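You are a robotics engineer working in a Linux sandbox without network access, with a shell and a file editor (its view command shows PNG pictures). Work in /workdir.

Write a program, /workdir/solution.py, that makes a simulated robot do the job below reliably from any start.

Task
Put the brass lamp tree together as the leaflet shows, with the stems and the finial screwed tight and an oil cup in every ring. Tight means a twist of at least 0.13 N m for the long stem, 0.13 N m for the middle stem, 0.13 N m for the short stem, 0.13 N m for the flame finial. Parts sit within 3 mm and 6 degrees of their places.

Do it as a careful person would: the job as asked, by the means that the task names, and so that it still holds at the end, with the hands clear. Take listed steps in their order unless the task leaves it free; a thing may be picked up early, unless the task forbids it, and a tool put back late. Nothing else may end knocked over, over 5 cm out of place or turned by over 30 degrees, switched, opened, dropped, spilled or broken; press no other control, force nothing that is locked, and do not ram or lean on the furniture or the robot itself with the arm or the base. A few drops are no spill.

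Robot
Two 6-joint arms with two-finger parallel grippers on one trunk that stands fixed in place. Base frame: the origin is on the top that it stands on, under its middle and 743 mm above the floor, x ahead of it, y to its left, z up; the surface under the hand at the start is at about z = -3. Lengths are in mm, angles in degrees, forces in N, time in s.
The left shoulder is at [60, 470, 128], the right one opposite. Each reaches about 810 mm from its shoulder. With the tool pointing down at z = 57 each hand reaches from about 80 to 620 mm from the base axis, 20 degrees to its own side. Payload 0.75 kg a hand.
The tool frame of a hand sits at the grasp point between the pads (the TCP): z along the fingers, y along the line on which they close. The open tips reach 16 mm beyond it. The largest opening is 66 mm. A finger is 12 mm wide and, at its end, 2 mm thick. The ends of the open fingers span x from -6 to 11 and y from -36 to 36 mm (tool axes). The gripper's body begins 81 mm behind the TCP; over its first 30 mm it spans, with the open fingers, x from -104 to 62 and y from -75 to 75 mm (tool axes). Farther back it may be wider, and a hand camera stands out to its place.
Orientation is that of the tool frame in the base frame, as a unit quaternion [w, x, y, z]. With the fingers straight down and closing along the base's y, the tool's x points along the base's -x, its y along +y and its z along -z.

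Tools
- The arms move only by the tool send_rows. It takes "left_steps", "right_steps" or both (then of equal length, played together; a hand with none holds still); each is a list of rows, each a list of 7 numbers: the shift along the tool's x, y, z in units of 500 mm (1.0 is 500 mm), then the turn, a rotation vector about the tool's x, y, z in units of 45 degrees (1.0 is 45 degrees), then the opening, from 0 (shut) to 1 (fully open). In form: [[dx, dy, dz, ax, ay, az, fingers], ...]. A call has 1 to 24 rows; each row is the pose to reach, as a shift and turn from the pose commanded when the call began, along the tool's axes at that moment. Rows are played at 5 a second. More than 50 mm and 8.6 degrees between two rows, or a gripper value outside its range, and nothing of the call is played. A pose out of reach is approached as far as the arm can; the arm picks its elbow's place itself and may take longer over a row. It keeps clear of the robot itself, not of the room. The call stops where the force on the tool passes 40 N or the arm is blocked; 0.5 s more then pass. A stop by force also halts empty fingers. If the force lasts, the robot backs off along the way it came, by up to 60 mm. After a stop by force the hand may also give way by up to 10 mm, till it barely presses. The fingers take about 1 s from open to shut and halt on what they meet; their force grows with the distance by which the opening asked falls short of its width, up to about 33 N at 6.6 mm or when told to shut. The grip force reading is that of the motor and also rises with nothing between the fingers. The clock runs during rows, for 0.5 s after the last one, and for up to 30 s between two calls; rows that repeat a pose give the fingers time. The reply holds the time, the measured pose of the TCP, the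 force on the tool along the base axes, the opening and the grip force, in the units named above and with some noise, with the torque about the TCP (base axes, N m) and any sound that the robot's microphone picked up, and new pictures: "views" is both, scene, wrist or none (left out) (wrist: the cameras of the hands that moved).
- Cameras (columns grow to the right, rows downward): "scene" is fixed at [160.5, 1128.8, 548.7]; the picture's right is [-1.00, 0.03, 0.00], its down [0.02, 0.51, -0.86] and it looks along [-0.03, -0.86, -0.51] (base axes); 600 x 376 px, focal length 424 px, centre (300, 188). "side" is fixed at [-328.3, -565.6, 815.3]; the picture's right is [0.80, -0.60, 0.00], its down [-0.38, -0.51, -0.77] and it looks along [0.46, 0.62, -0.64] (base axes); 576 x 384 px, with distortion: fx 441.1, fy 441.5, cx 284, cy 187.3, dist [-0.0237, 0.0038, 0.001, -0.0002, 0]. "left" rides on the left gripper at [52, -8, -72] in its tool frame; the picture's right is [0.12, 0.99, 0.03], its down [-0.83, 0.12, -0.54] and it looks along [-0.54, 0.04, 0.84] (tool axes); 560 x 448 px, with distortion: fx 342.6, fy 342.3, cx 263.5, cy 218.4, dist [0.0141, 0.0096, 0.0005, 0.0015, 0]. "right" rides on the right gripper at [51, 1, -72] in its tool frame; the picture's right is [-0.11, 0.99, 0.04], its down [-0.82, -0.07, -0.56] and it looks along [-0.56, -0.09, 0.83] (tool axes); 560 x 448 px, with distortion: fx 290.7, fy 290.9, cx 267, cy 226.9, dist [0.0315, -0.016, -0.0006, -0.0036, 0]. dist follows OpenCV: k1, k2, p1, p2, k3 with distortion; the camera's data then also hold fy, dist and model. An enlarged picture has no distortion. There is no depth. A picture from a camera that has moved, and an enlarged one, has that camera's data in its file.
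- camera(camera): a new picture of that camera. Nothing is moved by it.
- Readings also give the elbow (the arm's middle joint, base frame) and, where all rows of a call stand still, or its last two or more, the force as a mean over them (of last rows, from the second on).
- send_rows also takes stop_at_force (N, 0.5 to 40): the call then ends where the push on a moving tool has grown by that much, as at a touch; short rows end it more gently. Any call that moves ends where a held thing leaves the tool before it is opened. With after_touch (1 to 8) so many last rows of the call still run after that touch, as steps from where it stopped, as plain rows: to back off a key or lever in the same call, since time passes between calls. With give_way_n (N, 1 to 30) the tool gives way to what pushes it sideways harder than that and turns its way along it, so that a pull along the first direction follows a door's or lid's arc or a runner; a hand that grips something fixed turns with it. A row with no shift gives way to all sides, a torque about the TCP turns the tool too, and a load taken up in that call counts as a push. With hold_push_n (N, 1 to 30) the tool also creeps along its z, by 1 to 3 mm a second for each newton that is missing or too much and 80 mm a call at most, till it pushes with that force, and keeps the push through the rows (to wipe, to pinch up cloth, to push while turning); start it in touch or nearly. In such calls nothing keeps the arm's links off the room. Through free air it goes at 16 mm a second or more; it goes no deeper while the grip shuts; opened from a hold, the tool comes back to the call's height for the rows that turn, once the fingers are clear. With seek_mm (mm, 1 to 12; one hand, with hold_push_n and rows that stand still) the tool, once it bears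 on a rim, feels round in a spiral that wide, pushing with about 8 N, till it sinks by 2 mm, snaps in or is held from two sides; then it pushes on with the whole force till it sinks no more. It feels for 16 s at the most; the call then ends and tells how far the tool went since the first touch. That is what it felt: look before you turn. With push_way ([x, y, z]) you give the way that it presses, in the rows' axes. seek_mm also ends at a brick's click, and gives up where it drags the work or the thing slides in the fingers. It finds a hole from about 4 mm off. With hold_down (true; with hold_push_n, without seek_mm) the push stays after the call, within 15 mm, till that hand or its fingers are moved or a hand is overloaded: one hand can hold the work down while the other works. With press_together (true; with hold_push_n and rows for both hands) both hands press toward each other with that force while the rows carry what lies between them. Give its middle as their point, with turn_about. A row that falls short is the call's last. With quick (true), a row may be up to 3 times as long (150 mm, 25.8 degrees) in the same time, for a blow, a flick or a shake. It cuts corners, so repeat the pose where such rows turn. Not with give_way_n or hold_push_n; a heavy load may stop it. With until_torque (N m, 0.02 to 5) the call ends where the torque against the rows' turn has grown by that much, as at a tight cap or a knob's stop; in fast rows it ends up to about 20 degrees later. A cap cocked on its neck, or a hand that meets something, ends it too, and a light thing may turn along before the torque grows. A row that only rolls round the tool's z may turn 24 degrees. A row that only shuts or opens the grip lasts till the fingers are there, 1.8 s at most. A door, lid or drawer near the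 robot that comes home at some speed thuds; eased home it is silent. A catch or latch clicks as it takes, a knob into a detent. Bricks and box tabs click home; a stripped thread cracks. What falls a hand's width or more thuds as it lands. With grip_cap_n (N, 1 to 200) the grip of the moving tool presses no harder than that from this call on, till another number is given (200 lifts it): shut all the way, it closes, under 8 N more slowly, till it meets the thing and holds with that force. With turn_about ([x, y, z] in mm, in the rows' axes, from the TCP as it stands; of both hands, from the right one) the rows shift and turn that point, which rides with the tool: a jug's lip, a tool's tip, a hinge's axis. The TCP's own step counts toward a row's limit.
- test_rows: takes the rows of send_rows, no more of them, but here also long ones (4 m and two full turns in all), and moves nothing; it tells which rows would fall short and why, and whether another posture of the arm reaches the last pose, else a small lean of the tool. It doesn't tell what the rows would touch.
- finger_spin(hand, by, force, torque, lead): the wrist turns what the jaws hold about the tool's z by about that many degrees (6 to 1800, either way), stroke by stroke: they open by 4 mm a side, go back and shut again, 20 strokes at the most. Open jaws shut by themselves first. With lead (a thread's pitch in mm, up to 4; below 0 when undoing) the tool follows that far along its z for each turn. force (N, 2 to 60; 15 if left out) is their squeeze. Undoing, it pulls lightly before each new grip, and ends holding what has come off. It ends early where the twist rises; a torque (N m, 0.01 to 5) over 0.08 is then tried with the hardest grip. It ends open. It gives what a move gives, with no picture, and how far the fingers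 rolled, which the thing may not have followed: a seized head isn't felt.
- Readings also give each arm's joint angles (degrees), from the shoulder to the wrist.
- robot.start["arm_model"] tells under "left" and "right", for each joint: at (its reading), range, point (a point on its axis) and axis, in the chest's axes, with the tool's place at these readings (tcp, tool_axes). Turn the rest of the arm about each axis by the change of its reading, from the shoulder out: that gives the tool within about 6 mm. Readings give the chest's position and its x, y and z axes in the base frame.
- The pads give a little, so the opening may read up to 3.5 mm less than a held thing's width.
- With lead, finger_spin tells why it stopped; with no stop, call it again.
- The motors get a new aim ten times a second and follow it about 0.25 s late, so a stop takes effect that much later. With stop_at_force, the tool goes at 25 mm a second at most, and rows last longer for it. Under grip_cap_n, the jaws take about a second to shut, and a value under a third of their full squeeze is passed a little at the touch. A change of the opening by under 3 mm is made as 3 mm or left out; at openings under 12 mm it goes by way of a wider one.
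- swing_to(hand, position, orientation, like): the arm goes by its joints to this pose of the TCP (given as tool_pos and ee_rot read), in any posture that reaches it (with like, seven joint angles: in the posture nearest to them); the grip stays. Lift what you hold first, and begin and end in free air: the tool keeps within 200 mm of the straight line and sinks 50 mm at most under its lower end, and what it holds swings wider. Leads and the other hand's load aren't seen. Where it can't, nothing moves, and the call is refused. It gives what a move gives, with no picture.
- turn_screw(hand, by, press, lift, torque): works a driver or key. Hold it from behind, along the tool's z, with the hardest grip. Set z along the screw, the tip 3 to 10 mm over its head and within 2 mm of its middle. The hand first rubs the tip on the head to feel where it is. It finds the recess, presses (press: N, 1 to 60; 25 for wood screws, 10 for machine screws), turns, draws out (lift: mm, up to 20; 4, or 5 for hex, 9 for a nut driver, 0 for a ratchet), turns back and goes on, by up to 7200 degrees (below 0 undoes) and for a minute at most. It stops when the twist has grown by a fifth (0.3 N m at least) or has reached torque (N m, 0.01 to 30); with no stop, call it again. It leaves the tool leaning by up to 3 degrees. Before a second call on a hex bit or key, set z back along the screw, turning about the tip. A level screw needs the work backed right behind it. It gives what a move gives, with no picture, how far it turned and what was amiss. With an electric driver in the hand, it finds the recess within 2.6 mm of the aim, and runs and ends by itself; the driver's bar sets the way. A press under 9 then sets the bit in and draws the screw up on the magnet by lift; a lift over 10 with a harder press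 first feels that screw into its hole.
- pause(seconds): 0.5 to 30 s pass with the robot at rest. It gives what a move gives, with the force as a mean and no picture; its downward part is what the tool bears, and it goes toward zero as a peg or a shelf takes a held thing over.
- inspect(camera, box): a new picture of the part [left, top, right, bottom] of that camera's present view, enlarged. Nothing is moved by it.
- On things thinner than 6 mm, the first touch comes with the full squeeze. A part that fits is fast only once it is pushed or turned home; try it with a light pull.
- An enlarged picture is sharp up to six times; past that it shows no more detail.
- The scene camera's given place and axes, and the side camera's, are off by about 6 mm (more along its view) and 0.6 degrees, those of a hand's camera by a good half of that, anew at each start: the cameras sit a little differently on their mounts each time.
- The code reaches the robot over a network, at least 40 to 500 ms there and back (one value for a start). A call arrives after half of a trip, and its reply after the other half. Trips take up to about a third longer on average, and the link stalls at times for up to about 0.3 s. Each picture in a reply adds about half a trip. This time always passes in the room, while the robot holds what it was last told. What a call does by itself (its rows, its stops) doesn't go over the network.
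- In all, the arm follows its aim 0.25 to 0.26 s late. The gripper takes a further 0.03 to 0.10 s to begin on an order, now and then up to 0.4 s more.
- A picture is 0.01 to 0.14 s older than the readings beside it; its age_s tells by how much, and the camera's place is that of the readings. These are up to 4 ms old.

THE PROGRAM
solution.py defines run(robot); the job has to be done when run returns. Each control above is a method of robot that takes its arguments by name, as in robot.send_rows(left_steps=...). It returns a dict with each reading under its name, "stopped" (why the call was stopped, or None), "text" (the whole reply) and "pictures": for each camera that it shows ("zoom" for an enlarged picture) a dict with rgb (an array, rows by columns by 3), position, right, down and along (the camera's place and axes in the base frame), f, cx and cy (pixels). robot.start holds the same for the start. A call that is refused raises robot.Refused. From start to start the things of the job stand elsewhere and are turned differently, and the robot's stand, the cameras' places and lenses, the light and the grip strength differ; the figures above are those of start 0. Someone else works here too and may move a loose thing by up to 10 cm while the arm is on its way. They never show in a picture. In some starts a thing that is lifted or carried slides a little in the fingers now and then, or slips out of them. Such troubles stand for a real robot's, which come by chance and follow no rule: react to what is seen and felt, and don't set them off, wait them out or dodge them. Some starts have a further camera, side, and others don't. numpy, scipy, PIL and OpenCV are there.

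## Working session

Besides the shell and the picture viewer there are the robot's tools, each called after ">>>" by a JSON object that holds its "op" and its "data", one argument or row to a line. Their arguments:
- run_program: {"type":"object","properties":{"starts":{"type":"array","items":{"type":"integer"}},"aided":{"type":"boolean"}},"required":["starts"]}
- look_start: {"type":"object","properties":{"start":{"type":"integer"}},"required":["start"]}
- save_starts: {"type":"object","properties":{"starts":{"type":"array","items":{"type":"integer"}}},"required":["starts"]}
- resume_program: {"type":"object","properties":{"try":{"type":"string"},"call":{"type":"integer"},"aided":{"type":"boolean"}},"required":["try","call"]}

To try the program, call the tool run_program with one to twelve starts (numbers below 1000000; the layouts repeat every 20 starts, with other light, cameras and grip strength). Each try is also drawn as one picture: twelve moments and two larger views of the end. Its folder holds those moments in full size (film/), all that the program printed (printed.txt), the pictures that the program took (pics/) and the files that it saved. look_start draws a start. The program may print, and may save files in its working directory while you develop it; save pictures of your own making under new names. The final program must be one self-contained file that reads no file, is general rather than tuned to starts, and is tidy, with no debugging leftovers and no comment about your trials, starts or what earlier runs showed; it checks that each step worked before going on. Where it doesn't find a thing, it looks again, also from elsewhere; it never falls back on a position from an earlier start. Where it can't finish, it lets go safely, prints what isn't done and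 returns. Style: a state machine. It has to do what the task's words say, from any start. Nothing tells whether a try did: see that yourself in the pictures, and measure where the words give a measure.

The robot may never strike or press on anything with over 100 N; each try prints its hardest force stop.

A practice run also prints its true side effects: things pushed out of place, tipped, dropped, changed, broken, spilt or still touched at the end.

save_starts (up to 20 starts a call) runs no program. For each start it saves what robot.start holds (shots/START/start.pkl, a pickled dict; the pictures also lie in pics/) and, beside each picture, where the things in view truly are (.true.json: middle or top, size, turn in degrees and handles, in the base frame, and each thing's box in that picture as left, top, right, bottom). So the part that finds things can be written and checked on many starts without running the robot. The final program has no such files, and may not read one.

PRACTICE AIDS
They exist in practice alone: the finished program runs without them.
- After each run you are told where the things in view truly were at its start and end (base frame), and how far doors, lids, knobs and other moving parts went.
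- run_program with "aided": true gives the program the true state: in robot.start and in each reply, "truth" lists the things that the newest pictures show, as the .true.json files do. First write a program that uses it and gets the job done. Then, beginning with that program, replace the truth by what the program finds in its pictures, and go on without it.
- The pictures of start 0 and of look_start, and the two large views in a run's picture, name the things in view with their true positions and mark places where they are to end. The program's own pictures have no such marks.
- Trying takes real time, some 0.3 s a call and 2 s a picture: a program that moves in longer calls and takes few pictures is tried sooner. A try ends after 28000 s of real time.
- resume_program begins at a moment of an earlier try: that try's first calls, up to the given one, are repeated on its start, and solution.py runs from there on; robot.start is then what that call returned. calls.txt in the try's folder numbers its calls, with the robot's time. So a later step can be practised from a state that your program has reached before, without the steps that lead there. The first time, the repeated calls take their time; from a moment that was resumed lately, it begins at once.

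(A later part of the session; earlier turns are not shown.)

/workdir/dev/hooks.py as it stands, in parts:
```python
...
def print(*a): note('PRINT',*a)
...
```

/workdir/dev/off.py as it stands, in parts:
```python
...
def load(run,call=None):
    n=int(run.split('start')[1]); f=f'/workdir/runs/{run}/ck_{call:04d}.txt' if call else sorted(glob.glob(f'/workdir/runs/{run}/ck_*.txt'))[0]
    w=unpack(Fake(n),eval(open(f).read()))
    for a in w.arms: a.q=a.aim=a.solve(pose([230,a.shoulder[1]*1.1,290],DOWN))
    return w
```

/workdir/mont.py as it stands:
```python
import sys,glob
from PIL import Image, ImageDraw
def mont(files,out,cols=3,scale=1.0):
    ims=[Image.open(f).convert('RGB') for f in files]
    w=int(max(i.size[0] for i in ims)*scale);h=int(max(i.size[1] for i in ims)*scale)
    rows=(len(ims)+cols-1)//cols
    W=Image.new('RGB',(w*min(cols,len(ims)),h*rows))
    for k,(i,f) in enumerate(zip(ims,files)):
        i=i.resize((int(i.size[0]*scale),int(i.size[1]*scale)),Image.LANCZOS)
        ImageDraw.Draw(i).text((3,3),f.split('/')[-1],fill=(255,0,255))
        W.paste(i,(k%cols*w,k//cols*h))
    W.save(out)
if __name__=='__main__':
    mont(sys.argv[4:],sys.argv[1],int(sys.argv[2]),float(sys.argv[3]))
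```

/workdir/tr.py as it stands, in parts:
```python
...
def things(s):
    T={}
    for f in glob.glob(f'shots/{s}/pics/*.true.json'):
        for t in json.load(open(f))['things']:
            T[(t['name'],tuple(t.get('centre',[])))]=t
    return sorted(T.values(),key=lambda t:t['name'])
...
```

```bash
cd /workdir && cat src/g_plan.py dev/hooks.py; cat build.sh res.sh sum.sh lg.sh mo.sh dev/off.py dev/ed.py
```

```text
# --------------------------------------------------------------------------------------
# Choosing poses and ways for one arm
# --------------------------------------------------------------------------------------

DOWN = np.diag([-1.0, 1.0, -1.0])
BACK_OFF = pose([0, 0, -50])
NO_LOAD = np.zeros((0, 4))

STOP_COST, TOO_COSTLY = 20, 200

Choice = collections.namedtuple("Choice", "cost frame")
NO_CHOICE = Choice(np.inf, None)
# The grasp is the tool's pose in the part's frame; a final move ends on the lamp.
Move = collections.namedtuple("Move", "cost arm thing grip grasp target final", defaults=[None] * 6)
NO_MOVE = Move(TOO_COSTLY)


def cheapest(choices):
    return min(choices, key=lambda choice: choice.cost, default=NO_CHOICE)


def spun(frame, step):
    """The frame at every step of a turn about the upright through its origin."""
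    return [nudged(frame, np.array([0, 0, 0, 0, 0, angle])) for angle in range(0, 360, step)]


class Planner:
    def __init__(self, world, arm, obstacles=None):
        self.world, self.arm = world, arm
        self.obstacles = world.obstacles(arm) if obstacles is None else obstacles
        self.load_balls = world.load_balls(arm.load)

    def gap(self, q):
        return clearance(self.arm.balls(q, self.arm.opening, self.load_balls), self.obstacles)

    def route(self, goal):
        """Joint angles to pass through on a clear way from where the arm is to the goal."""
        arm = self.arm
        nodes = [arm.q, goal]
        for q in (arm.q, goal):
            nodes += [arm.solve(shifted(arm.tool(q), rise * UP)) for rise in (45, 110)]
        for waist, radius, height in itertools.product((arm.q[0], goal[0], (arm.q[0] + goal[0]) / 2),
                                                       (190, 300, 410), (130, 220, 320)):
            via = arm.solve(pose(arm.shoulder * [1, 1, 0] + direction(waist) * radius + height * UP, rz(waist) @ DOWN))
            if via is not None:
                nodes += [np.append(via[:5], q[5]) for q in (arm.q, goal)]
        nodes = np.array([node for node in nodes if node is not None])
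        gaps = np.array([self.gap(node) for node in nodes])
        reach = np.array([8, 7, 6, 3.5, 3.5, 2])
        costs = norm((nodes[:, None] - nodes) * reach, axis=2) + 40
        wanted = np.append(np.minimum(gaps[:2] - 2, 20), np.full(len(nodes) - 2, 20))
        costs += 100 * np.add.outer(*[np.maximum(wanted - gaps, 0)] * 2)
        checked = set()
        while True:
            before = dijkstra(costs, indices=1, return_predecessors=True)[1]
            way = [0]
            while way[-1] != 1:
                way.append(before[way[-1]])
            fresh = set(zip(way, way[1:])) - checked
            if not fresh:
                return nodes[way[1:]]
            for a, b in fresh:
                length = norm((nodes[a] - nodes[b]) * reach)
                short = max(min(20, wanted[a] + 0.2 * length * share, wanted[b] + 0.2 * length * (1 - share))
                            - self.gap(nodes[a] + share * (nodes[b] - nodes[a]))
                            for share in np.linspace(0, 1, 3 + int(length / 30))[1:-1])
                costs[a, b] = costs[b, a] = costs[a, b] + 150 * max(short, 0)
            checked |= fresh

    def strain(self, q):
        """How awkward a posture is: a straight elbow, a straight wrist, a long way to go."""
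        return max(0, 60 - q[2]) * 0.5 + max(0, 30 - q[4]) * 0.7 + 0.02 * np.abs(q - self.arm.q).sum()

    def viewpoint(self, point, distance, side):
        """A tool pose from which the camera sees the point beyond the fingertips, from about this side."""
        eye = self.arm.eye()
        sight = eye[:3, :3] @ unit([0, -0.32, 1])
        wanted, choices = rz(side) @ ry(12) @ UP, []
        for yaw, lean in itertools.product(range(0, 360, 30), (-25, -10, 5, 20, 35)):
            turn = rz(yaw) @ ry(lean) @ turn_onto(DOWN @ sight, -UP) @ DOWN
            tool = pose(point - turn @ (sight * distance + eye[:3, 3]), turn)
            q = self.arm.solve(tool)
            if q is not None and self.gap(q) > 5:
                choices.append(Choice(angle_between(-turn @ sight, wanted) + self.strain(q) - self.gap(q) / 4, tool))
        return cheapest(choices)

    def station(self, tool, opening):
        """The cost of gripping or letting go in this pose, with room to back off and to lift."""
        postures = []
        for each in (shifted(tool, 45 * UP), tool @ BACK_OFF, tool):
            postures.append(self.arm.solve(each))
            if postures[-1] is None:
                return np.inf
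        gap = min(clearance(self.arm.balls(q, opening, NO_LOAD)[2:], self.obstacles) for q in postures)
        outwards = tool[:3, 3] - [*self.world.site, tool[2, 3]]
        over_ring = 30 < norm(outwards) < 110 and tool[2, 3] > 100     # from outside, the camera sees the cross
        return (max(self.strain(q) for q in postures) + 0.3 * max(0, 8 - gap) ** 2
                + 0.1 * over_ring * angle_between(outwards, tool[:3, 0]))

    def grasps(self, thing, grip):
        """Tool poses that take the thing, in groups that leave it lying alike in the hand."""
        middle = apply(self.world.frame_of(thing), grip.height * self.world.scale * UP)
        groups = [[(yaw, 0) for yaw in range(45, 405, 90 if thing.part.rings else 20)]]
        if thing.tilt % 180:
            groups = [[(yaw, roll) for roll in (0, -16, 16)] for yaw in (0, 180)]
        leans = sorted(range(-grip.lean, grip.lean + 1, 5 if thing.tilt else 10), key=abs)
        for lean, group in itertools.product(leans, groups):
            tools = []
            for yaw, roll in group:
                turn = rz(thing.place[2] + yaw) @ rx(roll) @ ry(lean) @ DOWN
                lowest = self.world.table + 1.5 + np.abs(turn[2]) @ [5, grip.width / 2 + 8, 4.8]
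                tools.append(Choice(abs(roll), pose([*middle[:2], max(middle[2], lowest)], turn) @ pose(-grip.pad)))
            yield tools

    def move(self, thing, grip, targets, limit=TOO_COSTLY):
        """The cheapest way to take the thing to one of the targets, which are choices of its frame."""
        best, back = NO_MOVE._replace(cost=limit), inverse(self.world.frame_of(thing))
        for tools in self.grasps(thing, grip):
            lean = angle_between((targets[0].frame @ back @ tools[0].frame)[:3, 2], -UP)
            extra = 0.3 * abs(lean - angle_between((targets[0].frame @ back)[:3, 2], UP) / 2)
            if lean > 65 or extra + targets[0].cost + 8 > best.cost:
                continue
            take = cheapest(Choice(extra + cost + self.station(tool, grip.width + 16), back @ tool)
                            for cost, tool in tools)
            for target in targets:
                if take.cost + target.cost + 4 < best.cost:
                    cost = take.cost + target.cost + self.station(target.frame @ take.frame, grip.width + 16)
                    best = cheapest([best, Move(cost, self.arm, thing, grip, take.frame, target.frame)])
        return best


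def free_spots(world, thing, arms, count):
    """Places on the bare table with room round them that these arms reach, the best first."""
    spots = GROUND[cv2.dilate(world.heights, np.ones((3, 3))) == 0]
    taken = world.obstacles(None, thing)
    taken = np.vstack([taken[(taken[:, 4] > world.table) & (taken[:, 3] < 100)], world.finished_lamp()])
    room = (norm(spots[:, None] - taken[:, :2], axis=2) - taken[:, 2]).min(axis=1)
    costs = norm(spots - thing.place[:2], axis=1) / 20 - np.minimum(room, thing.part.radius + 60)
    for arm in arms:
        costs += 0.4 * np.maximum(np.abs(norm(spots - arm.shoulder[:2], axis=1) - 400) - 110, 0)
    costs[room < 30] = np.inf
    for _ in range(count):
        if costs.min() < np.inf:
            yield spots[costs.argmin()]
            costs[norm(spots - spots[costs.argmin()], axis=1) < 45] = np.inf


def in_the_way(world, foot, site):
    """The things that the foot would push if it slid to the site."""
    track = np.array([(*xy, FOOT.radius * world.scale, -50, 50) for xy in np.linspace(foot.place[:2], site, 5)])
    return [thing for thing in world.things if thing is not foot and norm(thing.place[:2] - site) < 250
            and clearance(world.load_balls(Load(thing.part, world.frame_of(thing))), track[1:]) < 12]


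def best_site(world, foot):
    """The place near the foot where an arm can screw on the finial with the least to be cleared away."""
    arm = world.nearest_arm(foot.place)
    top = world.table + world.scale * sum(part.seat for part in KIT if part not in CUPS) + 35
    inwards, sites = heading(arm.shoulder[:2] - foot.place[:2]), []
    for turn in range(-40, 41, 10):
        for distance in range(0, 200, 10):
            site = foot.place[:2] + distance * direction(inwards + turn)[:2]
            if arm.solve(pose([*site, top], DOWN)) is not None:
                sites.append((distance + 40 * len(in_the_way(world, foot, site)), *site))
                break
    return np.array(min(sites)[1:])


class Errand:
    """Finds how to get a thing to a target: at once, or by way of stops on the table."""

    def __init__(self, world, thing):
        self.world, self.thing = world, thing
        self.obstacles = world.obstacles(None, thing)
        self.planners = [Planner(world, arm, self.obstacles) for arm in world.arms]
        self.nearest, self.builder = world.nearest_arm(thing.place), world.nearest_arm(world.site)

    def move(self, thing, targets, grip=None):
        best = NO_MOVE
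        for planner in sorted(self.planners, key=lambda each: norm(each.arm.shoulder[:2] - thing.place[:2])):
            if targets:
                best = cheapest([best, planner.move(thing, grip or GRIPS[thing.part], targets, best.cost)])
        return best

    def stops(self, stand_ins, onward):
        """Frames to put the thing down in, each with the cost of going on from there."""
        world, choices = self.world, []
        beside = self.obstacles[self.obstacles[:, 4] > world.table]
        for stand_in in stand_ins:
            frame = world.frame_of(stand_in)
            if clearance(world.load_balls(Load(stand_in.part, frame)), beside) > 8:
                cost = STOP_COST + onward(stand_in)
                step = 360 if stand_in.tilt else 90 if stand_in.part.rings else 20
                choices += [Choice(cost, each) for each in spun(frame, step)]
        return sorted(choices, key=lambda choice: choice.cost)

    def uprights(self):
        part = self.thing.part
        return [Thing(part, 0, [*spot, yaw])
                for spot in free_spots(self.world, self.thing, [self.nearest, self.builder], 12)
                for yaw in range(0, 90, 15 if part.rings else 90)]

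    def turned_round(self):
        part, tilt = self.thing.part, self.thing.tilt
        return [Thing(part, tilt, [*spot, heading(self.nearest.shoulder[:2] - spot) + yaw])
                for spot in free_spots(self.world, self.thing, [self.nearest], 4) for yaw in (-50, 0, 50)]

    def towards(self, targets):
        """The first move on the way to one of these places on the lamp."""
        thing, grip = self.thing, SCREWED.get(self.thing.part)
        best = NO_MOVE if grip and thing.tilt else self.move(thing, targets, grip)._replace(final=True)
        if best.cost > STOP_COST + 20:
            stands = self.stops(self.uprights(), lambda it: self.move(it, targets, grip).cost)
            best = cheapest([best, self.move(thing, stands)])
            if stands and best.cost > stands[0].cost + STOP_COST + 20:
                lies = self.stops(self.turned_round(), lambda it: self.move(it, stands).cost)
                best = cheapest([best, self.move(thing, lies)])
        return best

    def aside(self):
        """A move that gets the thing out of the lamp's way."""
        return self.move(self.thing, self.stops(self.uprights(), lambda it: 0)
                         + self.stops(self.turned_round(), lambda it: STOP_COST))

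    def will_be_shut_in(self):
        """Whether the finished lamp would make the thing hard to take."""
        thing, grip = self.thing, GRIPS[self.thing.part]
        here = [Choice(0, self.world.frame_of(thing))]
        now, later = (min(Planner(self.world, arm, obstacles).move(thing, grip, here).cost for arm in self.world.arms)
                      for obstacles in (self.obstacles, np.vstack([self.obstacles, self.world.finished_lamp()])))
        return later > now + STOP_COST


import pickle, time, traceback, builtins
np.set_printoptions(precision=1,suppress=True,linewidth=200)
_LOG=[]; _N=[0]; _CLOCK=[0]; _REC=[]
def note(*a):
    line=f'[{_N[0]} t{_CLOCK[0]:.0f}] '+' '.join(f'{x:.2f}' if isinstance(x,float) else str(x) for x in a)
    with open('dev.txt','a') as f: f.write(line+'\n')
class Spy:
    def __init__(s,robot): s.r=robot; s.start=robot.start; s.Refused=robot.Refused
    def __getattr__(s,n):
        def f(**k):
            _N[0]+=1
            try: r=getattr(s.r,n)(**k)
            except s.Refused as e: note('REFUSED',n,e); raise
            _CLOCK[0]=r.get('clock',_CLOCK[0]); s.last=r
            extra=[l for l in r['text'].split('\n') if l.strip() and not re.match(r'(stops so far|clock|left_|right_|chest|(left|right) joints allow|[\d.]+ times)',l)]
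            if n not in('camera','inspect') and (r['stopped'] or len(extra)>1 or (extra and not re.fullmatch(r'.{0,12}rows?.{0,22}',extra[0]))): note('TEXT',n,' | '.join(extra)[:420])
            return r
        return f
def overlay(view,part,frame,text=''):
    im=np.ascontiguousarray(view.image[...,::-1]).astype(np.uint8).copy()
    im[view.hidden]=im[view.hidden]*0.75+np.array([50,0,0])
    P,uv,n,o=contour(view,part,frame,120)
    if len(P):
        r,off,st=view.edges(uv,n,o==0,2); ok=np.isin(np.arange(len(uv)),r[abs(off)<1.3])
        for p,g in zip(uv,ok): cv2.circle(im,tuple(np.rint(p*8).astype(int)),11,(255,120,0) if g else (0,0,255),-1,cv2.LINE_AA,3)
    cv2.putText(im,text,(5,im.shape[0]-10),0,0.8,(255,255,255),2)
    return im
def hook(cls,name):
    def deco(g):
        f=getattr(cls,name); setattr(cls,name,lambda *a,**k:g(f,*a,**k))
    return deco
@hook(World,'identify')
def _(f,s,view,camera,mask):
    r=f(s,view,camera,mask)
    if r[1]:
        cv2.imwrite(f'i{_N[0]:04d}.jpg',overlay(view,r[1].part,r[2].frame,f'{_N[0]} {r[1].part.name} {r[0]:.2f}')); note('identify',r[1].part.name,r[1].tilt,r[1].place,float(r[0]),r[2].quality)
    return r
@hook(World,'match')
def _(f,s,arm,part,frame,distance,*a,**k):
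    view,m=f(s,arm,part,frame,distance,*a,**k)
    cv2.imwrite(f'm{_N[0]:04d}.jpg',overlay(view,part,m.frame,f'{_N[0]} {part.name} {m.quality:.2f}'))
    note('match',arm.side,part.name,m.quality,'at',frame[:3,3],'off',mismatch(part,frame,arm.camera(view)@stretched(m.frame,s.scale)))
    _REC.append((_N[0],part.name,s.to_camera(arm.camera(view),frame),m.frame,m.quality,distance,np.packbits(view.hidden)))
    return view,m
@hook(Arm,'follow')
def _(f,s,path,*a,**k):
    goal=s.tool(path[-1]); r=f(s,path,*a,**k); L=s.robot.last
    note('  move',s.side[0],len(path),goal[:3,3],'err',s.here()[:3,3]-goal[:3,3],'dq',np.array2string(s.q-path[-1],precision=2),'F',L[s.side+'_contact_force'],'w',s.width)
    return r
def pack(w):
    def th(t): return (t.part.name,t.tilt,t.place.tolist())
    T=list(dict.fromkeys(w.things+[s.thing for s in w.sightings]))
    return dict(n=_N[0],arms=[(a.errors.tolist(),a.mount.tolist(),a.way.tolist(),float(a.opening),a.load and (a.load.part.name,a.load.frame.tolist())) for a in w.arms],table=float(w.table),scale=float(w.scale),T=[th(t) for t in T],things=len(w.things),
      sightings=[(w.arms.index(s.linkage),s.q.tolist(),T.index(s.thing),s.frame.tolist(),s.information.tolist()) for s in w.sightings],lamp=[(l.part.name,l.frame.tolist()) for l in w.lamp],heights=w.heights.astype(int).tolist(),site=None if w.site is None else list(map(float,w.site)))
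def checkpoint(w,tag):
    open(f'ck_{_N[0]:04d}.txt','w').write(repr(pack(w))); note('CHECKPOINT',tag)
def unpack(robot,d):
    BY={p.name:p for p in KIT}; robot.start=dict(robot.pause(seconds=0.5)); robot.start['pictures']={h:robot.camera(camera=h)['pictures'][h] for h in ('left','right')}; _N[0]+=d['n']
    w=World(robot)
    for a,(e,m,way,o,l) in zip(w.arms,d['arms']): a.errors[:]=e; a.mount=np.array(m); a.mount_quality=1; a.way=np.array(way); a.opening=o; a.load=l and Load(BY[l[0]],np.array(l[1]))
    w.table,w.scale=d['table'],d['scale']; T=[Thing(BY[n],t,p) for n,t,p in d['T']]; w.things=T[:d['things']]
    w.sightings=[Sighting(w.arms[a],np.array(q),w.arms[a].loads(np.array(q)),T[t],np.array(f),np.array(i)) for a,q,t,f,i in d['sightings']]
    w.lamp=[Load(BY[n],np.array(f)) for n,f in d['lamp']]; w.heights=np.array(d['heights'],float)
    w.site=np.array(d.get('site') or [270,110.])
    return w
def draw_map(w,name):
    im=cv2.resize((255-w.heights*(GROUND[...,0]>-999)).astype(np.uint8),None,fx=10,fy=10,interpolation=cv2.INTER_NEAREST); im=cv2.cvtColor(im,cv2.COLOR_GRAY2BGR)
    for x,y,r,lo,hi in posts(w.brass()): cv2.circle(im,(int((y+910)/2),int((x+130)/2)),int(r/2),(0,140,220),1)
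    for p in w.doubts: cv2.circle(im,(int((p[1]+910)/2),int((p[0]+130)/2)),2,(0,0,255),-1)
    cv2.imwrite(name,im[::-1,::-1])
@hook(Hand,'check_load')
def _(f,s):
    old=s.arm.load.frame; f(s); l=s.arm.load; note('  in hand',apply(l.frame,GRIPS[l.part][0]*s.world.scale*UP),'axis',l.frame[:3,2]*57.3,'w',s.arm.width)
    d=mismatch(l.part,old,l.frame)
    if norm(d[:3])>3 or norm(d[3:])>4: note('SLID',l.part.name,d)
@hook(Hand,'clasp')
def _(f,s,m):
    w=s.world; note('PICK',s.arm.side,m.thing.part.name,m.thing.tilt,m.thing.place,'cost',float(m.cost),'leans %.0f %.0f'%tuple(angle_between((x@m.grasp)[:3,2],-UP) for x in (w.frame_of(m.thing),m.target)),'to',m.target[:3,3],'FINAL' if m.final else ''); return f(s,m)
@hook(Hand,'line_up')
def _(f,s,*a):
    s.arm.T=f(s,*a); s.arm.rise=a[1]; return s.arm.T
@hook(Arm,'press')
def _(f,s,p,*a):
    g=lambda:(apply(s.here(),p)-s.T[:3,3]); b=g(); f(s,p,*a); note('PRESS',s.load.part.name,'rise %.1f'%s.rise,b,'->',g(),'F',s.robot.last[s.side+'_contact_force'])
@hook(Arm,'roll')
def _(f,s,angle,*a,**k):
    r=f(s,angle,*a,**k)
    if k: note('  roll',r,'q',s.q[4:],'T',s.robot.last[s.side+'_wrist_torque'],s.width)
    return r
for _n in ('survey','search','choose_site','clear_way','recover','finish','screw','check'):
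    @hook(Job,_n)
    def _(f,s,_n=_n):
        note('STATE',_n); r=f(s)
        if _n=='choose_site':
            w=s.world; checkpoint(w,'site'); draw_map(w,'map.png'); note('SITE',w.site,'table',float(w.table),'scale',float(w.scale*100),*[a.errors[:6] for a in w.arms])
        if _n=='check': checkpoint(s.world,'ON %d %s'%(len(s.world.lamp),s.world.lamp[-1].part.name))
        return r
def print(*a): note('PRINT',*a)
def main(robot): Job(robot).run()
def run(robot):
    t=time.time()
    try: main(Spy(robot))
    except Exception: note('CRASH',traceback.format_exc()[-900:])
    finally: pickle.dump(_REC,open('matches.pkl','wb')); note('END real',time.time()-t,'cpu',time.process_time())
#!/bin/sh
# usage: build.sh [dev files...]   (no args: the final program)
cd /workdir; cat src/[a-z]_*.py "$@" > solution.py; python3 -c "import solution"
#!/bin/sh
# usage: res.sh run call dev-files...
cd /workdir; r=$1; c=$2; shift; shift; (printf 'STATE='; cat runs/$r/ck_$(printf %04d $c).txt; echo) > dev/state.py; ./build.sh dev/hooks.py dev/state.py "$@"
#!/bin/sh
# usage: sum.sh NNN [max lines per start]
for d in /workdir/runs/$1_start*; do echo "== $(basename $d): $(grep 'CHECKPOINT' $d/dev.txt | tail -1 | cut -d' ' -f4-) $(grep 'END real' $d/dev.txt)"; grep -E "PRINT|SLID|CRASH|Error|REFUSED" $d/dev.txt | cut -c1-150 | head -${2:-6}; done
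#!/bin/sh
# usage: lg.sh RUN from to [exclude-regex]
grep -vE "stops so far: [0-9]+, the hardest at [0-9]+ N$|${4:-XXXX}" /workdir/runs/$1/dev.txt | awk -F'[][ ]' -v a=$2 -v b=$3 '$2>=a && $2<=b' | sed 's/  */ /g' | cut -c1-${5:-170}
#!/bin/sh
# usage: mo.sh RUN from to  -> overlay files
ls /workdir/runs/$1/[mi][0-9]*.jpg | awk -v a=$2 -v b=$3 '{n=substr($0,length($0)-7,4)+0; if(n>=a&&n<=b)print}'
import sys,pickle,os,glob,re
sys.path.insert(0,'/workdir')
from solution import *
import solution as S
S.note=lambda *a:None
class Fake:
    def __init__(s,n): s.start=pickle.load(open(f'/workdir/shots/{n%20}/start.pkl','rb')); s.s0=s.start
    def pause(s,**k): return s.s0
    def camera(s,camera): return s.s0
def load(run,call=None):
    n=int(run.split('start')[1]); f=f'/workdir/runs/{run}/ck_{call:04d}.txt' if call else sorted(glob.glob(f'/workdir/runs/{run}/ck_*.txt'))[0]
    w=unpack(Fake(n),eval(open(f).read()))
    for a in w.arms: a.q=a.aim=a.solve(pose([230,a.shoulder[1]*1.1,290],DOWN))
    return w
def edit(p,*pairs):
    p='/workdir/'+p; s=open(p).read()
    for a,b in pairs:
        assert s.count(a)==1,(p,a,s.count(a)); s=s.replace(a,b)
    open(p,'w').write(s)
def span(p,a,b,new):
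    p='/workdir/'+p; s=open(p).read(); i=s.index(a); j=s.index(b,i+1) if b else len(s); open(p,'w').write(s[:i]+new+s[j:])
```

```bash
cd /workdir; ls runs | tail -20; ls pics | head -40
```

```text
014_start5
015_start5
016_start5
017_start5
018_start5
019_start5
020_start5
021_start0
021_start1
021_start3
021_start5
022_start3
023_start0
023_start1
023_start12
023_start14
023_start3
024_start14
025_start14
026_start14
dims.png
f.png
id_006_start0.png
id_006_start12.png
id_006_start7.png
m1.png
m2.png
```

```bash
cd /workdir && ls runs runs/004_start0 runs/004_start0/pics | head -120; cat start0/pics/000_scene.true.json 2>/dev/null | head -60; ls shots/0 shots/0/pics
```

```text
runs:
002_start0
003_start0
003_start12
003_start5
004_start0
005_start0
006_start0
006_start12
006_start7
007_start5
008_start5
009_start5
010_start5
011_start5
012_start5
013_start5
014_start5
015_start5
016_start5
017_start5
018_start5
019_start5
020_start5
021_start0
021_start1
021_start3
021_start5
022_start3
023_start0
023_start1
023_start12
023_start14
023_start3
024_start14
025_start14
026_start14

runs/004_start0:
calls.txt
film
film.png
log.pkl
pics
printed.txt
solution.py

runs/004_start0/pics:
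000_left.json
000_left.png
000_right.json
000_right.png
000_scene.json
000_scene.png
000_side.json
000_side.png
006_left.json
006_left.png
007_zoom.json
007_zoom.png
011_left.json
011_left.png
012_zoom.json
012_zoom.png
016_left.json
016_left.png
017_zoom.json
017_zoom.png
021_left.json
021_left.png
022_zoom.json
022_zoom.png
023_zoom.json
023_zoom.png
024_zoom.json
024_zoom.png
025_zoom.json
025_zoom.png
026_zoom.json
026_zoom.png
030_left.json
030_left.png
031_zoom.json
031_zoom.png
032_zoom.json
032_zoom.png
033_zoom.json
033_zoom.png
037_left.json
037_left.png
041_right.json
041_right.png
042_zoom.json
042_zoom.png
046_right.json
046_right.png
047_zoom.json
047_zoom.png
048_zoom.json
048_zoom.png
052_right.json
052_right.png
054_zoom.json
054_zoom.png
057_right.json
057_right.png
059_zoom.json
059_zoom.png
060_zoom.json
060_zoom.png
064_right.json
064_right.png
065_zoom.json
065_zoom.png
066_zoom.json
066_zoom.png
067_zoom.json
067_zoom.png
068_zoom.json
068_zoom.png
shots/0:
pics
start.pkl

shots/0/pics:
000_left.json
000_left.png
000_left.true.json
000_right.json
000_right.png
000_right.true.json
000_scene.json
000_scene.png
000_scene.true.json
000_side.json
000_side.png
000_side.true.json
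```

```bash
cd /workdir && ls runs/023_start14 | grep -v '^[mi][0-9]' | head -40; grep -E "STATE screw|CHECKPOINT" runs/023_start14/dev.txt
```

```text
calls.txt
ck_0113.txt
ck_0134.txt
ck_0154.txt
ck_0385.txt
ck_0405.txt
ck_0423.txt
ck_0450.txt
ck_0466.txt
ck_0503.txt
ck_0802.txt
ck_0819.txt
ck_0837.txt
ck_0860.txt
ck_0884.txt
ck_0906.txt
ck_1185.txt
ck_1223.txt
ck_1553.txt
dev.txt
film
film.png
map.png
matches.pkl
pics
printed.txt
solution.py
[113 t135] CHECKPOINT site
[134 t170] CHECKPOINT ON 2 drip dish
[154 t204] CHECKPOINT ON 3 collar
[199 t291] STATE screw
[385 t476] CHECKPOINT ON 4 long stem
[405 t509] CHECKPOINT ON 5 large cross
[423 t539] CHECKPOINT ON 6 large cup
[450 t589] CHECKPOINT ON 7 large cup
[466 t618] CHECKPOINT ON 8 large cup
[503 t689] CHECKPOINT ON 9 large cup
[558 t804] STATE screw
[802 t1044] CHECKPOINT ON 10 middle stem
[819 t1074] CHECKPOINT ON 11 small cross
[837 t1110] CHECKPOINT ON 12 small cup
[860 t1153] CHECKPOINT ON 13 small cup
[884 t1193] CHECKPOINT ON 14 small cup
[906 t1237] CHECKPOINT ON 15 small cup
[956 t1346] STATE screw
[1185 t1573] CHECKPOINT ON 16 short stem
[1223 t1650] CHECKPOINT ON 17 crown dish
[1259 t1714] STATE screw
[1553 t2001] CHECKPOINT ON 18 finial
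```

```bash
cd /workdir && ls runs/002_start0/pics runs/005_start0/pics | head -40; python3 - <<'E'
import json
d=json.load(open('shots/0/pics/000_scene.true.json'))
print(type(d), d.keys() if isinstance(d,dict) else len(d))
T=d['things'] if isinstance(d,dict) else d
for t in T[:3]: print(t)
print([t['name'] for t in T])
for k in d:
    if k!='things': print(k,d[k])
E
```

```text
runs/002_start0/pics:
000_left.json
000_left.png
000_right.json
000_right.png
000_scene.json
000_scene.png
000_side.json
000_side.png
001_zoom.json
001_zoom.png
002_zoom.json
002_zoom.png
003_zoom.json
003_zoom.png
004_zoom.json
004_zoom.png
005_zoom.json
005_zoom.png
006_zoom.json
006_zoom.png
007_zoom.json
007_zoom.png
008_zoom.json
008_zoom.png
009_zoom.json
009_zoom.png
010_zoom.json
010_zoom.png
012_zoom.json
012_zoom.png
013_zoom.json
013_zoom.png
014_zoom.json
014_zoom.png
015_zoom.json
015_zoom.png
016_zoom.json
016_zoom.png

<class 'dict'> dict_keys(['time_s', 'things'])
{'name': 'lamp foot', 'centre': [239.0, 145.0, 35.0], 'size': [139.0, 139.0, 76.0], 'yaw': -100.0, 'tilt': 0, 'foot_top_z': [-3.0, 73.0], 'box': [231, 151, 284, 191]}
{'name': 'drip dish', 'centre': [218.0, 295.0, 5.0], 'size': [119.0, 119.0, 15.0], 'yaw': -81.0, 'tilt': 0, 'foot_top_z': [-3.0, 12.0], 'box': [238, 191, 288, 221]}
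{'name': 'lamp collar', 'centre': [70.0, -115.0, 5.0], 'size': [36.0, 36.0, 15.0], 'yaw': 73.0, 'tilt': 0, 'foot_top_z': [-3.0, 12.0], 'box': [310, 131, 322, 139]}
['lamp foot', 'drip dish', 'lamp collar', 'large lamp cross', 'large oil cup', 'large oil cup', 'large oil cup', 'large oil cup', 'small lamp cross', 'small oil cup', 'small oil cup', 'small oil cup', 'small oil cup', 'crown dish', 'long stem', 'middle stem']
time_s 0.0
```

View /workdir/start0/pics/000_side.png

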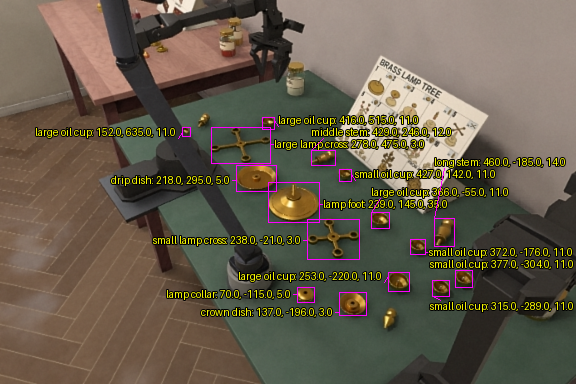

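```bash
cd /workdir && python3 mont.py pics/m1.png 5 0.35 runs/002_start0/pics/0{01,02,03,04,05,06,07,08,09,10,12,13,14,15,16}_zoom.png
```

```text
(no output)
```

View /workdir/pics/m1.png

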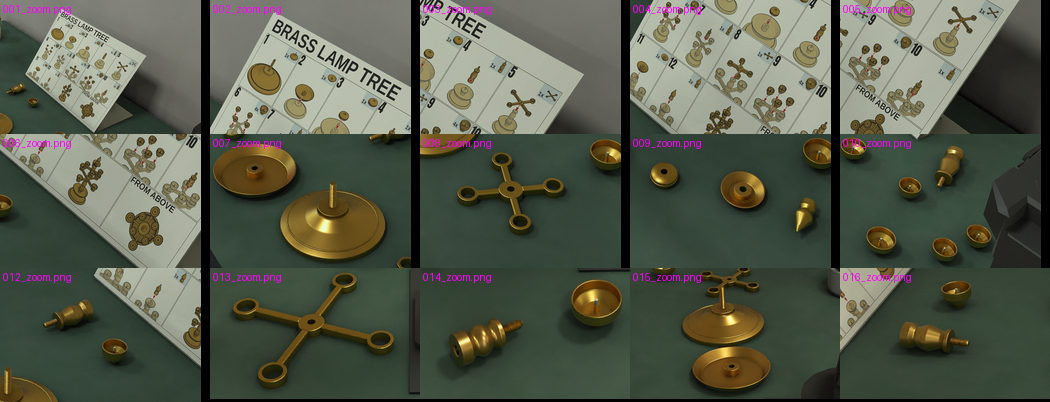

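```bash
cd /workdir && cat dev/e14.py; for r in 024 025 026; do echo == $r; grep -vE "  move|match|stops so far" runs/${r}_start14/dev.txt | cut -c1-200 | tail -32; done
```

```text
def main(robot):
    w=unpack(robot,STATE); arm=w.nearest_arm(w.site); h=Hand(w,arm)
    def go(tag,lim=.37,n=26,step=6):
        L=[]
        for k in range(n):
            r=arm.send([pose(rotation=rz(step))]); L.append('%d/%s'%(round(arm.twist*100)-12*np.sign(step),truth(h).split(':')[-1]))
            if arm.twist>lim: break
        note(tag,*L,r['left_contact_force'])
    h.regrip(); go('first'); go('back',9,3,-16); go('fwd')
    arm.grip(45); arm.grip(0); go('quick release')
    robot.pause(seconds=15); go('held 15')
    arm.grip(45); robot.pause(seconds=15); arm.grip(0); go('released 15')
    h.withdraw(); h.regrip(); go('withdrawn')
    h.withdraw(); robot.pause(seconds=15); h.regrip(); go('withdrawn 15')
    arm.grip(45); arm.roll(60,22); arm.grip(0)
    go('back',9,10,-16); go('fwd')
    go('on',9,3)
== 024
[394 t487] again lfoo:-88 ddis:-108 lcol:171 lste:-44
[444 t511]     4/-47 -2/-51 2/-55 4/-59 1/-63 -2/-67 3/-71 2/-75 0/-79 5/-83 1/-87 2/-91 1/-95 2/-99 1/-102 4/-106 -3/-111 1/-114 1/-119 3/-122 9/-126 13/-130 8/-134 1/-138 22/-142
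[446 t513]     lfoo:-88 ddis:-108 lcol:170 lste:-142
[460 t532] again2 lfoo:-88 ddis:-108 lcol:170 lste:-142
[466 t535]     16/-142 17/-142 36/-142
[468 t536]     lfoo:-88 ddis:-109 lcol:170 lste:-142
[477 t604] after 60 s lfoo:-88 ddis:-109 lcol:170 lste:-142
[485 t609]     18/-142 12/-142 26/-142 40/-142
[487 t610]     lfoo:-88 ddis:-109 lcol:170 lste:-142
[500 t642] after wobble lfoo:-89 ddis:-109 lcol:170 lste:-143
[508 t646]     15/-143 12/-143 30/-143 38/-143
[510 t647]     lfoo:-89 ddis:-109 lcol:170 lste:-143
[521 t664] after press lfoo:-89 ddis:-109 lcol:170 lste:-143
[529 t668]     20/-144 9/-144 30/-144 40/-144
[531 t669]     lfoo:-89 ddis:-109 lcol:169 lste:-144
[538 t676] again lfoo:-89 ddis:-109 lcol:169 lste:-144
[544 t679]     19/-144 10/-144 32/-144
[546 t681]     lfoo:-89 ddis:-109 lcol:169 lste:-144
[546 t681] END real 298.36 cpu 2.20
== 025
[396 t465] again lfoo:-87 ddis:-108 lcol:171 lste:25
[428 t480]     4/22 4/18 2/14 1/10 4/6 -1/2 4/-2 2/-6 4/-10 4/-14 7/-18 9/-22 5/-26 16/-30 18/-34 29/-38 [-0.8, 0.3, -0.5]
[435 t495]   hold 19 16 11 8 6 lfoo:-88 ddis:-108 lcol:171 lste:-38
[441 t500] again lfoo:-88 ddis:-108 lcol:171 lste:-38
[443 t501]     27/-40 [3.9, -6.0, 0.1]
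[450 t516]   hold 10 -3 -7 -3 1 lfoo:-88 ddis:-109 lcol:170 lste:-40
[460 t527] again lfoo:-88 ddis:-109 lcol:170 lste:-40
[474 t534]     4/-44 0/-48 7/-52 4/-56 9/-60 12/-64 46/-66 [0.5, 0.4, 0.4]
[481 t549]   hold 0 -5 -5 -7 -2 lfoo:-88 ddis:-109 lcol:170 lste:-67
[487 t555] again lfoo:-88 ddis:-109 lcol:170 lste:-67
[489 t556]     31/-67 [4.0, -6.6, 0.0]
[496 t570]   hold 25 24 16 17 18 lfoo:-88 ddis:-109 lcol:170 lste:-68
[506 t582] again lfoo:-88 ddis:-109 lcol:170 lste:-68
[516 t586]     -2/-71 -1/-75 5/-79 15/-83 19/-86 [-1.2, 1.3, -0.7]
[523 t601]   hold -1 -5 -4 -4 -2 lfoo:-88 ddis:-109 lcol:170 lste:-87
[529 t606] again lfoo:-88 ddis:-109 lcol:170 lste:-87
[531 t607]     41/-87 [4.4, -7.0, -0.4]
[538 t622]   hold 33 26 26 22 24 lfoo:-88 ddis:-109 lcol:170 lste:-87
[546 t631] again lfoo:-88 ddis:-109 lcol:170 lste:-87
[554 t635]     4/-90 10/-94 13/-104 19/-104 [1.2, -1.6, 0.1]
[561 t649]   hold 8 3 1 -5 -3 lfoo:-89 ddis:-109 lcol:170 lste:-104
[561 t649] END real 363.69 cpu 2.21
== 026
[420 t479] first 4/20 5/14 4/8 2/2 2/-4 3/-10 2/-16 7/-22 13/-28 16/-34 31/-39 [-2.3, 4.3, 0.0]
[426 t482] back -4/-25 4/-8 -1/8 [-2.2, 4.8, 0.3]
[442 t490] fwd 1/2 0/-4 6/-10 2/-16 3/-22 8/-28 19/-34 30/-39 [-2.7, 4.6, -0.1]
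[446 t494] quick release 28/-44 [0.4, -2.7, 0.3]
[449 t510] held 15 32/-46 [-3.9, 8.2, 0.4]
[458 t532] released 15 2/-52 18/-57 29/-60 [-3.8, 4.7, -0.1]
[469 t549] withdrawn 25/-60 [-2.7, 1.1, 0.0]
[481 t581] withdrawn 15 27/-63 [1.0, -1.7, 0.7]
[505 t597] back -13/-63 -26/-63 -33/-63 -26/-63 -17/-63 -26/-63 -31/-63 -14/-63 -22/-63 -34/-63 [0.0, -0.1, -0.1]
[507 t598] fwd 29/-63 [1.3, -4.4, 0.5]
[513 t601] on 28/-63 19/-63 15/-63 [0.1, -0.2, -0.2]
[513 t601] END real 225.45 cpu 1.48
```

```bash
cd /workdir && for s in 0 1 3 12 14; do echo == $s; grep -E "SITE" runs/023_start$s/dev.txt | cut -c1-70; grep PRESS runs/023_start$s/dev.txt | grep -v cup | sed 's/  */ /g' | cut -c1-120 | head -12; done; cat tr.py
```

```text
== 0
[108 t174] SITE [241.1 142.6] table -2.16 scale 99.05 [ 1.3 -0.4  0.4 
[129 t223] PRESS drip dish rise 42.8 [ 0. 0.1 42.1] -> [-0.4 -0.5 34.6] F [-1.2, 1.0, 0.0]
[162 t294] PRESS collar rise 28.3 [ 0.4 1.2 28.6] -> [ 0.6 1. 18. ] F [-3.2, -11.7, 0.7]
[201 t381] PRESS long stem rise 13.6 [-0.3 -0.2 13.9] -> [-0.1 -0.4 6.2] F [-4.1, 5.2, 2.3]
[342 t582] PRESS large cross rise 24.3 [ 0.3 -0. 25.4] -> [ 0.3 -1.1 25. ] F [-3.0, 3.4, 11.3]
[353 t601] PRESS large cross rise 24.3 [-0.2 -0.3 25.7] -> [-0.4 -0.9 23.3] F [-3.9, 5.5, 16.9]
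== 1
[108 t124] SITE [236.1  57.5] table -6.25 scale 95.74 [ 1.7 -0.7  0.2 
[140 t180] PRESS drip dish rise 41.3 [ 0.3 -0. 42.6] -> [-0. -0.3 31.4] F [-3.0, 4.0, -0.3]
[161 t217] PRESS collar rise 27.4 [-0.3 0.3 26.2] -> [ 0.1 0.4 19.7] F [-1.2, 0.0, 3.4]
[202 t300] PRESS long stem rise 13.3 [ 0.2 -0.2 14.3] -> [-0.7 -0.4 8.8] F [-4.3, 9.1, 5.1]
[215 t318] PRESS long stem rise 13.3 [-1.5 0.9 12.2] -> [-0.5 -0.4 8.1] F [-4.4, 11.3, 0.9]
[222 t328] PRESS long stem rise 13.3 [-0.5 -1.7 12.4] -> [-0.5 -0.7 9.4] F [-3.4, 10.5, 5.2]
[235 t347] PRESS long stem rise 13.3 [ 1.1 2. 14. ] -> [ 1.6 0.3 14. ] F [-3.3, 7.3, 10.9]
[246 t362] PRESS long stem rise 13.3 [-1.9 -0.3 14.7] -> [-0.6 -1.1 10. ] F [-4.1, 8.6, 4.7]
[255 t375] PRESS long stem rise 13.3 [ 2.2 -0.3 14.2] -> [-0.1 -1.1 10. ] F [-6.8, 14.8, 6.1]
[268 t394] PRESS long stem rise 13.3 [ 0.5 -3.3 12.2] -> [-0.4 -1.2 9.6] F [-2.4, 5.3, 5.4]
[276 t405] PRESS long stem rise 13.3 [-0.1 3.5 14.2] -> [ 0.9 0.8 14. ] F [-4.7, 10.0, 9.7]
== 3
[106 t128] SITE [300.4 -85.1] table 0.01 scale 87.78 [-0.  -0.5  0.5  
[131 t167] PRESS drip dish rise 38.4 [ 0.5 0.4 38. ] -> [ 0.5 0.3 28.5] F [-2.5, -6.8, 1.8]
[170 t233] PRESS collar rise 25.4 [-0.1 0.2 25.8] -> [ 0.6 0.6 17. ] F [-2.0, -3.8, 4.3]
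[209 t301] PRESS long stem rise 12.4 [ 0.4 0.2 13.1] -> [ 0.7 -2.1 5.3] F [-4.8, -9.3, 0.0]
[462 t605] PRESS large cross rise 21.9 [-1.5 -0.1 20.9] -> [-0.3 0.6 12.7] F [-6.1, 14.5, -4.1]
[609 t865] PRESS middle stem rise 18.6 [-0.8 -1.5 17.7] -> [-0.7 -1.5 11. ] F [-1.1, -3.6, 0.7]
[853 t1109] PRESS small cross rise 21.9 [ 0. -0.1 22.2] -> [ 0.4 0.1 12.5] F [-2.2, -3.9, -1.1]
[1011 t1396] PRESS short stem rise 18.7 [ 0.1 0.4 17.6] -> [-1. 0.4 12.1] F [2.0, 2.8, 2.8]
[1040 t1449] PRESS crown dish rise 22.0 [ 0.2 -0.3 23.2] -> [-0.7 -0.2 10.5] F [-2.6, -3.2, -0.5]
== 12
[111 t133] SITE [288.8 126. ] table -2.32 scale 92.82 [-1.7  0.5 -0.4 
[133 t167] PRESS drip dish rise 40.1 [ 0.2 -1.6 40. ] -> [ 1. -2.6 35.5] F [-3.2, 3.4, 5.8]
[144 t184] PRESS drip dish rise 40.1 [-0.2 -0.1 38.8] -> [ 0.1 -0.3 32.1] F [-2.1, 1.6, 1.6]
[170 t227] PRESS collar rise 26.6 [ 0.1 0.2 25.7] -> [-0. -0.4 18.2] F [-2.7, 2.3, 3.2]
[235 t351] PRESS long stem rise 12.9 [-0.3 -0.3 11.8] -> [-0.9 0.2 5.7] F [-5.7, 7.9, 0.2]
[423 t571] PRESS large cross rise 23.0 [-0.1 -0.5 23.4] -> [-0.2 -0.2 14. ] F [-3.6, 4.5, -3.1]
[559 t818] PRESS middle stem rise 19.5 [-0.6 1. 19.2] -> [ 0.7 -0.5 10.9] F [-3.2, 3.5, -2.3]
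== 14
[113 t135] SITE [280.5 135.7] table 0.60 scale 96.49 [-0.2 -0.2  0.4  
[129 t161] PRESS drip dish rise 41.7 [ 0.2 0.1 41.3] -> [-0.4 0.7 31.5] F [-3.0, 3.9, -0.3]
[149 t196] PRESS collar rise 27.6 [ 0.1 -0.1 27.5] -> [-0. -0.1 17.7] F [-1.6, 1.1, 3.5]
[199 t291] PRESS long stem rise 13.3 [ 0.2 0.3 13.6] -> [-1.1 -0.4 7. ] F [-4.2, 5.7, 3.5]
[400 t502] PRESS large cross rise 23.7 [ 0.1 -0.1 24.5] -> [ 0.1 -0.1 14.9] F [0.8, 0.9, -0.6]
[558 t804] PRESS middle stem rise 20.2 [ 0.3 -0.2 19.8] -> [-0.4 -1.7 9.8] F [-1.2, 3.9, -0.5]
[814 t1066] PRESS small cross rise 23.8 [-0.2 -0.3 24.4] -> [ 0.2 0.7 15. ] F [-1.7, 2.1, -1.0]
[956 t1346] PRESS short stem rise 20.3 [-0.2 -0.2 20.8] -> [-0.9 -0.1 8.5] F [-4.8, 8.1, -5.7]
[1218 t1642] PRESS crown dish rise 23.8 [-0.2 0.2 24.3] -> [-0.1 0.8 12.1] F [-5.7, 7.1, -5.8]
[1259 t1714] PRESS finial rise 13.8 [ 0.3 0.4 13.1] -> [-0.4 1.2 7.1] F [-3.4, 5.6, 0.1]
import json,glob,sys
def things(s):
    T={}
    for f in glob.glob(f'shots/{s}/pics/*.true.json'):
        for t in json.load(open(f))['things']:
            T[(t['name'],tuple(t.get('centre',[])))]=t
    return sorted(T.values(),key=lambda t:t['name'])
if __name__=='__main__':
    for s in sys.argv[1:]:
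        print('---',s)
        for t in things(s): print({k:v for k,v in t.items() if k!='box'})
```

```bash
cd /workdir && ./build.sh dev/hooks.py && python3 - <<'E'
import glob,builtins,numpy as np
from solution import *
from tr import things
print=builtins.print
for s in (0,1,3,12,14):
    T={t['name']:t for t in things(s)}
    print(s,'true scale',T['large lamp cross']['size'][0]/197.5,T['lamp foot']['size'][0]/139.4,T['drip dish']['size'][0]/116.9,'table',np.mean([t['foot_top_z'][0] for t in things(s)]))
    out=[]
    for f in sorted(glob.glob(f'runs/023_start{s}/ck_*.txt')):
        d=eval(open(f).read())
        if d['lamp']: out.append('%d:%.1f(%.1f,%.1f)'%(len(d['lamp']),d['lamp'][0][1][2][3]-d['table'],d['lamp'][0][1][0][3],d['lamp'][0][1][1][3]))
    print('  ',d['scale'],d['table'],*out)
E
```

```text
0 true scale 0.9974683544303797 0.9971305595408895 1.0179640718562875 table -3.375
   0.9899901691971792 -1.8190194877525279 2:-0.1(240.9,142.6) 3:0.9(240.3,141.9) 4:-0.9(240.3,144.4)
1 true scale 0.9721518987341772 0.9612625538020085 0.9837467921300256 table -8.4375
   0.9578955453036874 -6.660763148754225 1:0.0(237.0,65.8) 2:-0.2(236.8,65.1) 3:-0.5(238.4,68.2)
3 true scale 0.8860759493670886 0.8823529411764706 0.8982035928143712 table -1.375
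   0.8778142319465977 -0.624965892114008 2:-0.2(300.5,-85.0) 3:0.8(300.4,-84.8) 4:0.4(299.6,-85.3) 5:0.6(300.7,-86.1) 6:1.7(299.6,-87.4) 7:1.3(301.1,-85.2) 8:1.8(301.4,-86.6) 9:1.0(299.7,-84.4) 10:1.8(301.4,-86.7) 11:1.3(300.3,-86.6) 12:1.1(300.5,-86.6) 13:0.6(301.7,-86.6) 14:1.4(300.5,-87.7) 15:1.0(300.7,-86.4)
12 true scale 0.9367088607594937 0.9325681492109038 0.9495295124037638 table -2.4375
   0.9284724377574695 -2.7413273361857664 2:-0.2(288.4,126.2) 3:0.1(288.4,126.2) 4:-0.4(288.2,126.5) 5:-0.1(287.9,126.3) 6:1.2(288.5,127.2) 7:0.8(288.4,125.4) 8:1.6(287.1,125.8) 9:0.6(288.5,126.2) 10:0.7(288.9,125.7)
14 true scale 0.9721518987341772 0.9684361549497847 0.9837467921300256 table -0.4375
   0.964852081186229 0.7086686198237707 2:0.1(280.7,135.8) 3:0.6(280.2,135.9) 4:-0.8(280.2,136.4) 5:0.2(280.0,135.9) 6:1.3(279.6,135.6) 7:1.4(278.4,133.2) 8:0.7(278.4,133.6) 9:1.5(280.0,135.9) 10:1.2(280.4,135.0) 11:0.7(280.0,136.0) 12:1.0(280.8,136.6) 13:1.1(278.7,134.8) 14:0.2(279.6,135.3) 15:1.0(279.2,136.8) 16:1.4(279.6,135.9) 17:1.0(280.0,136.2) 18:1.2(280.0,136.4)
```

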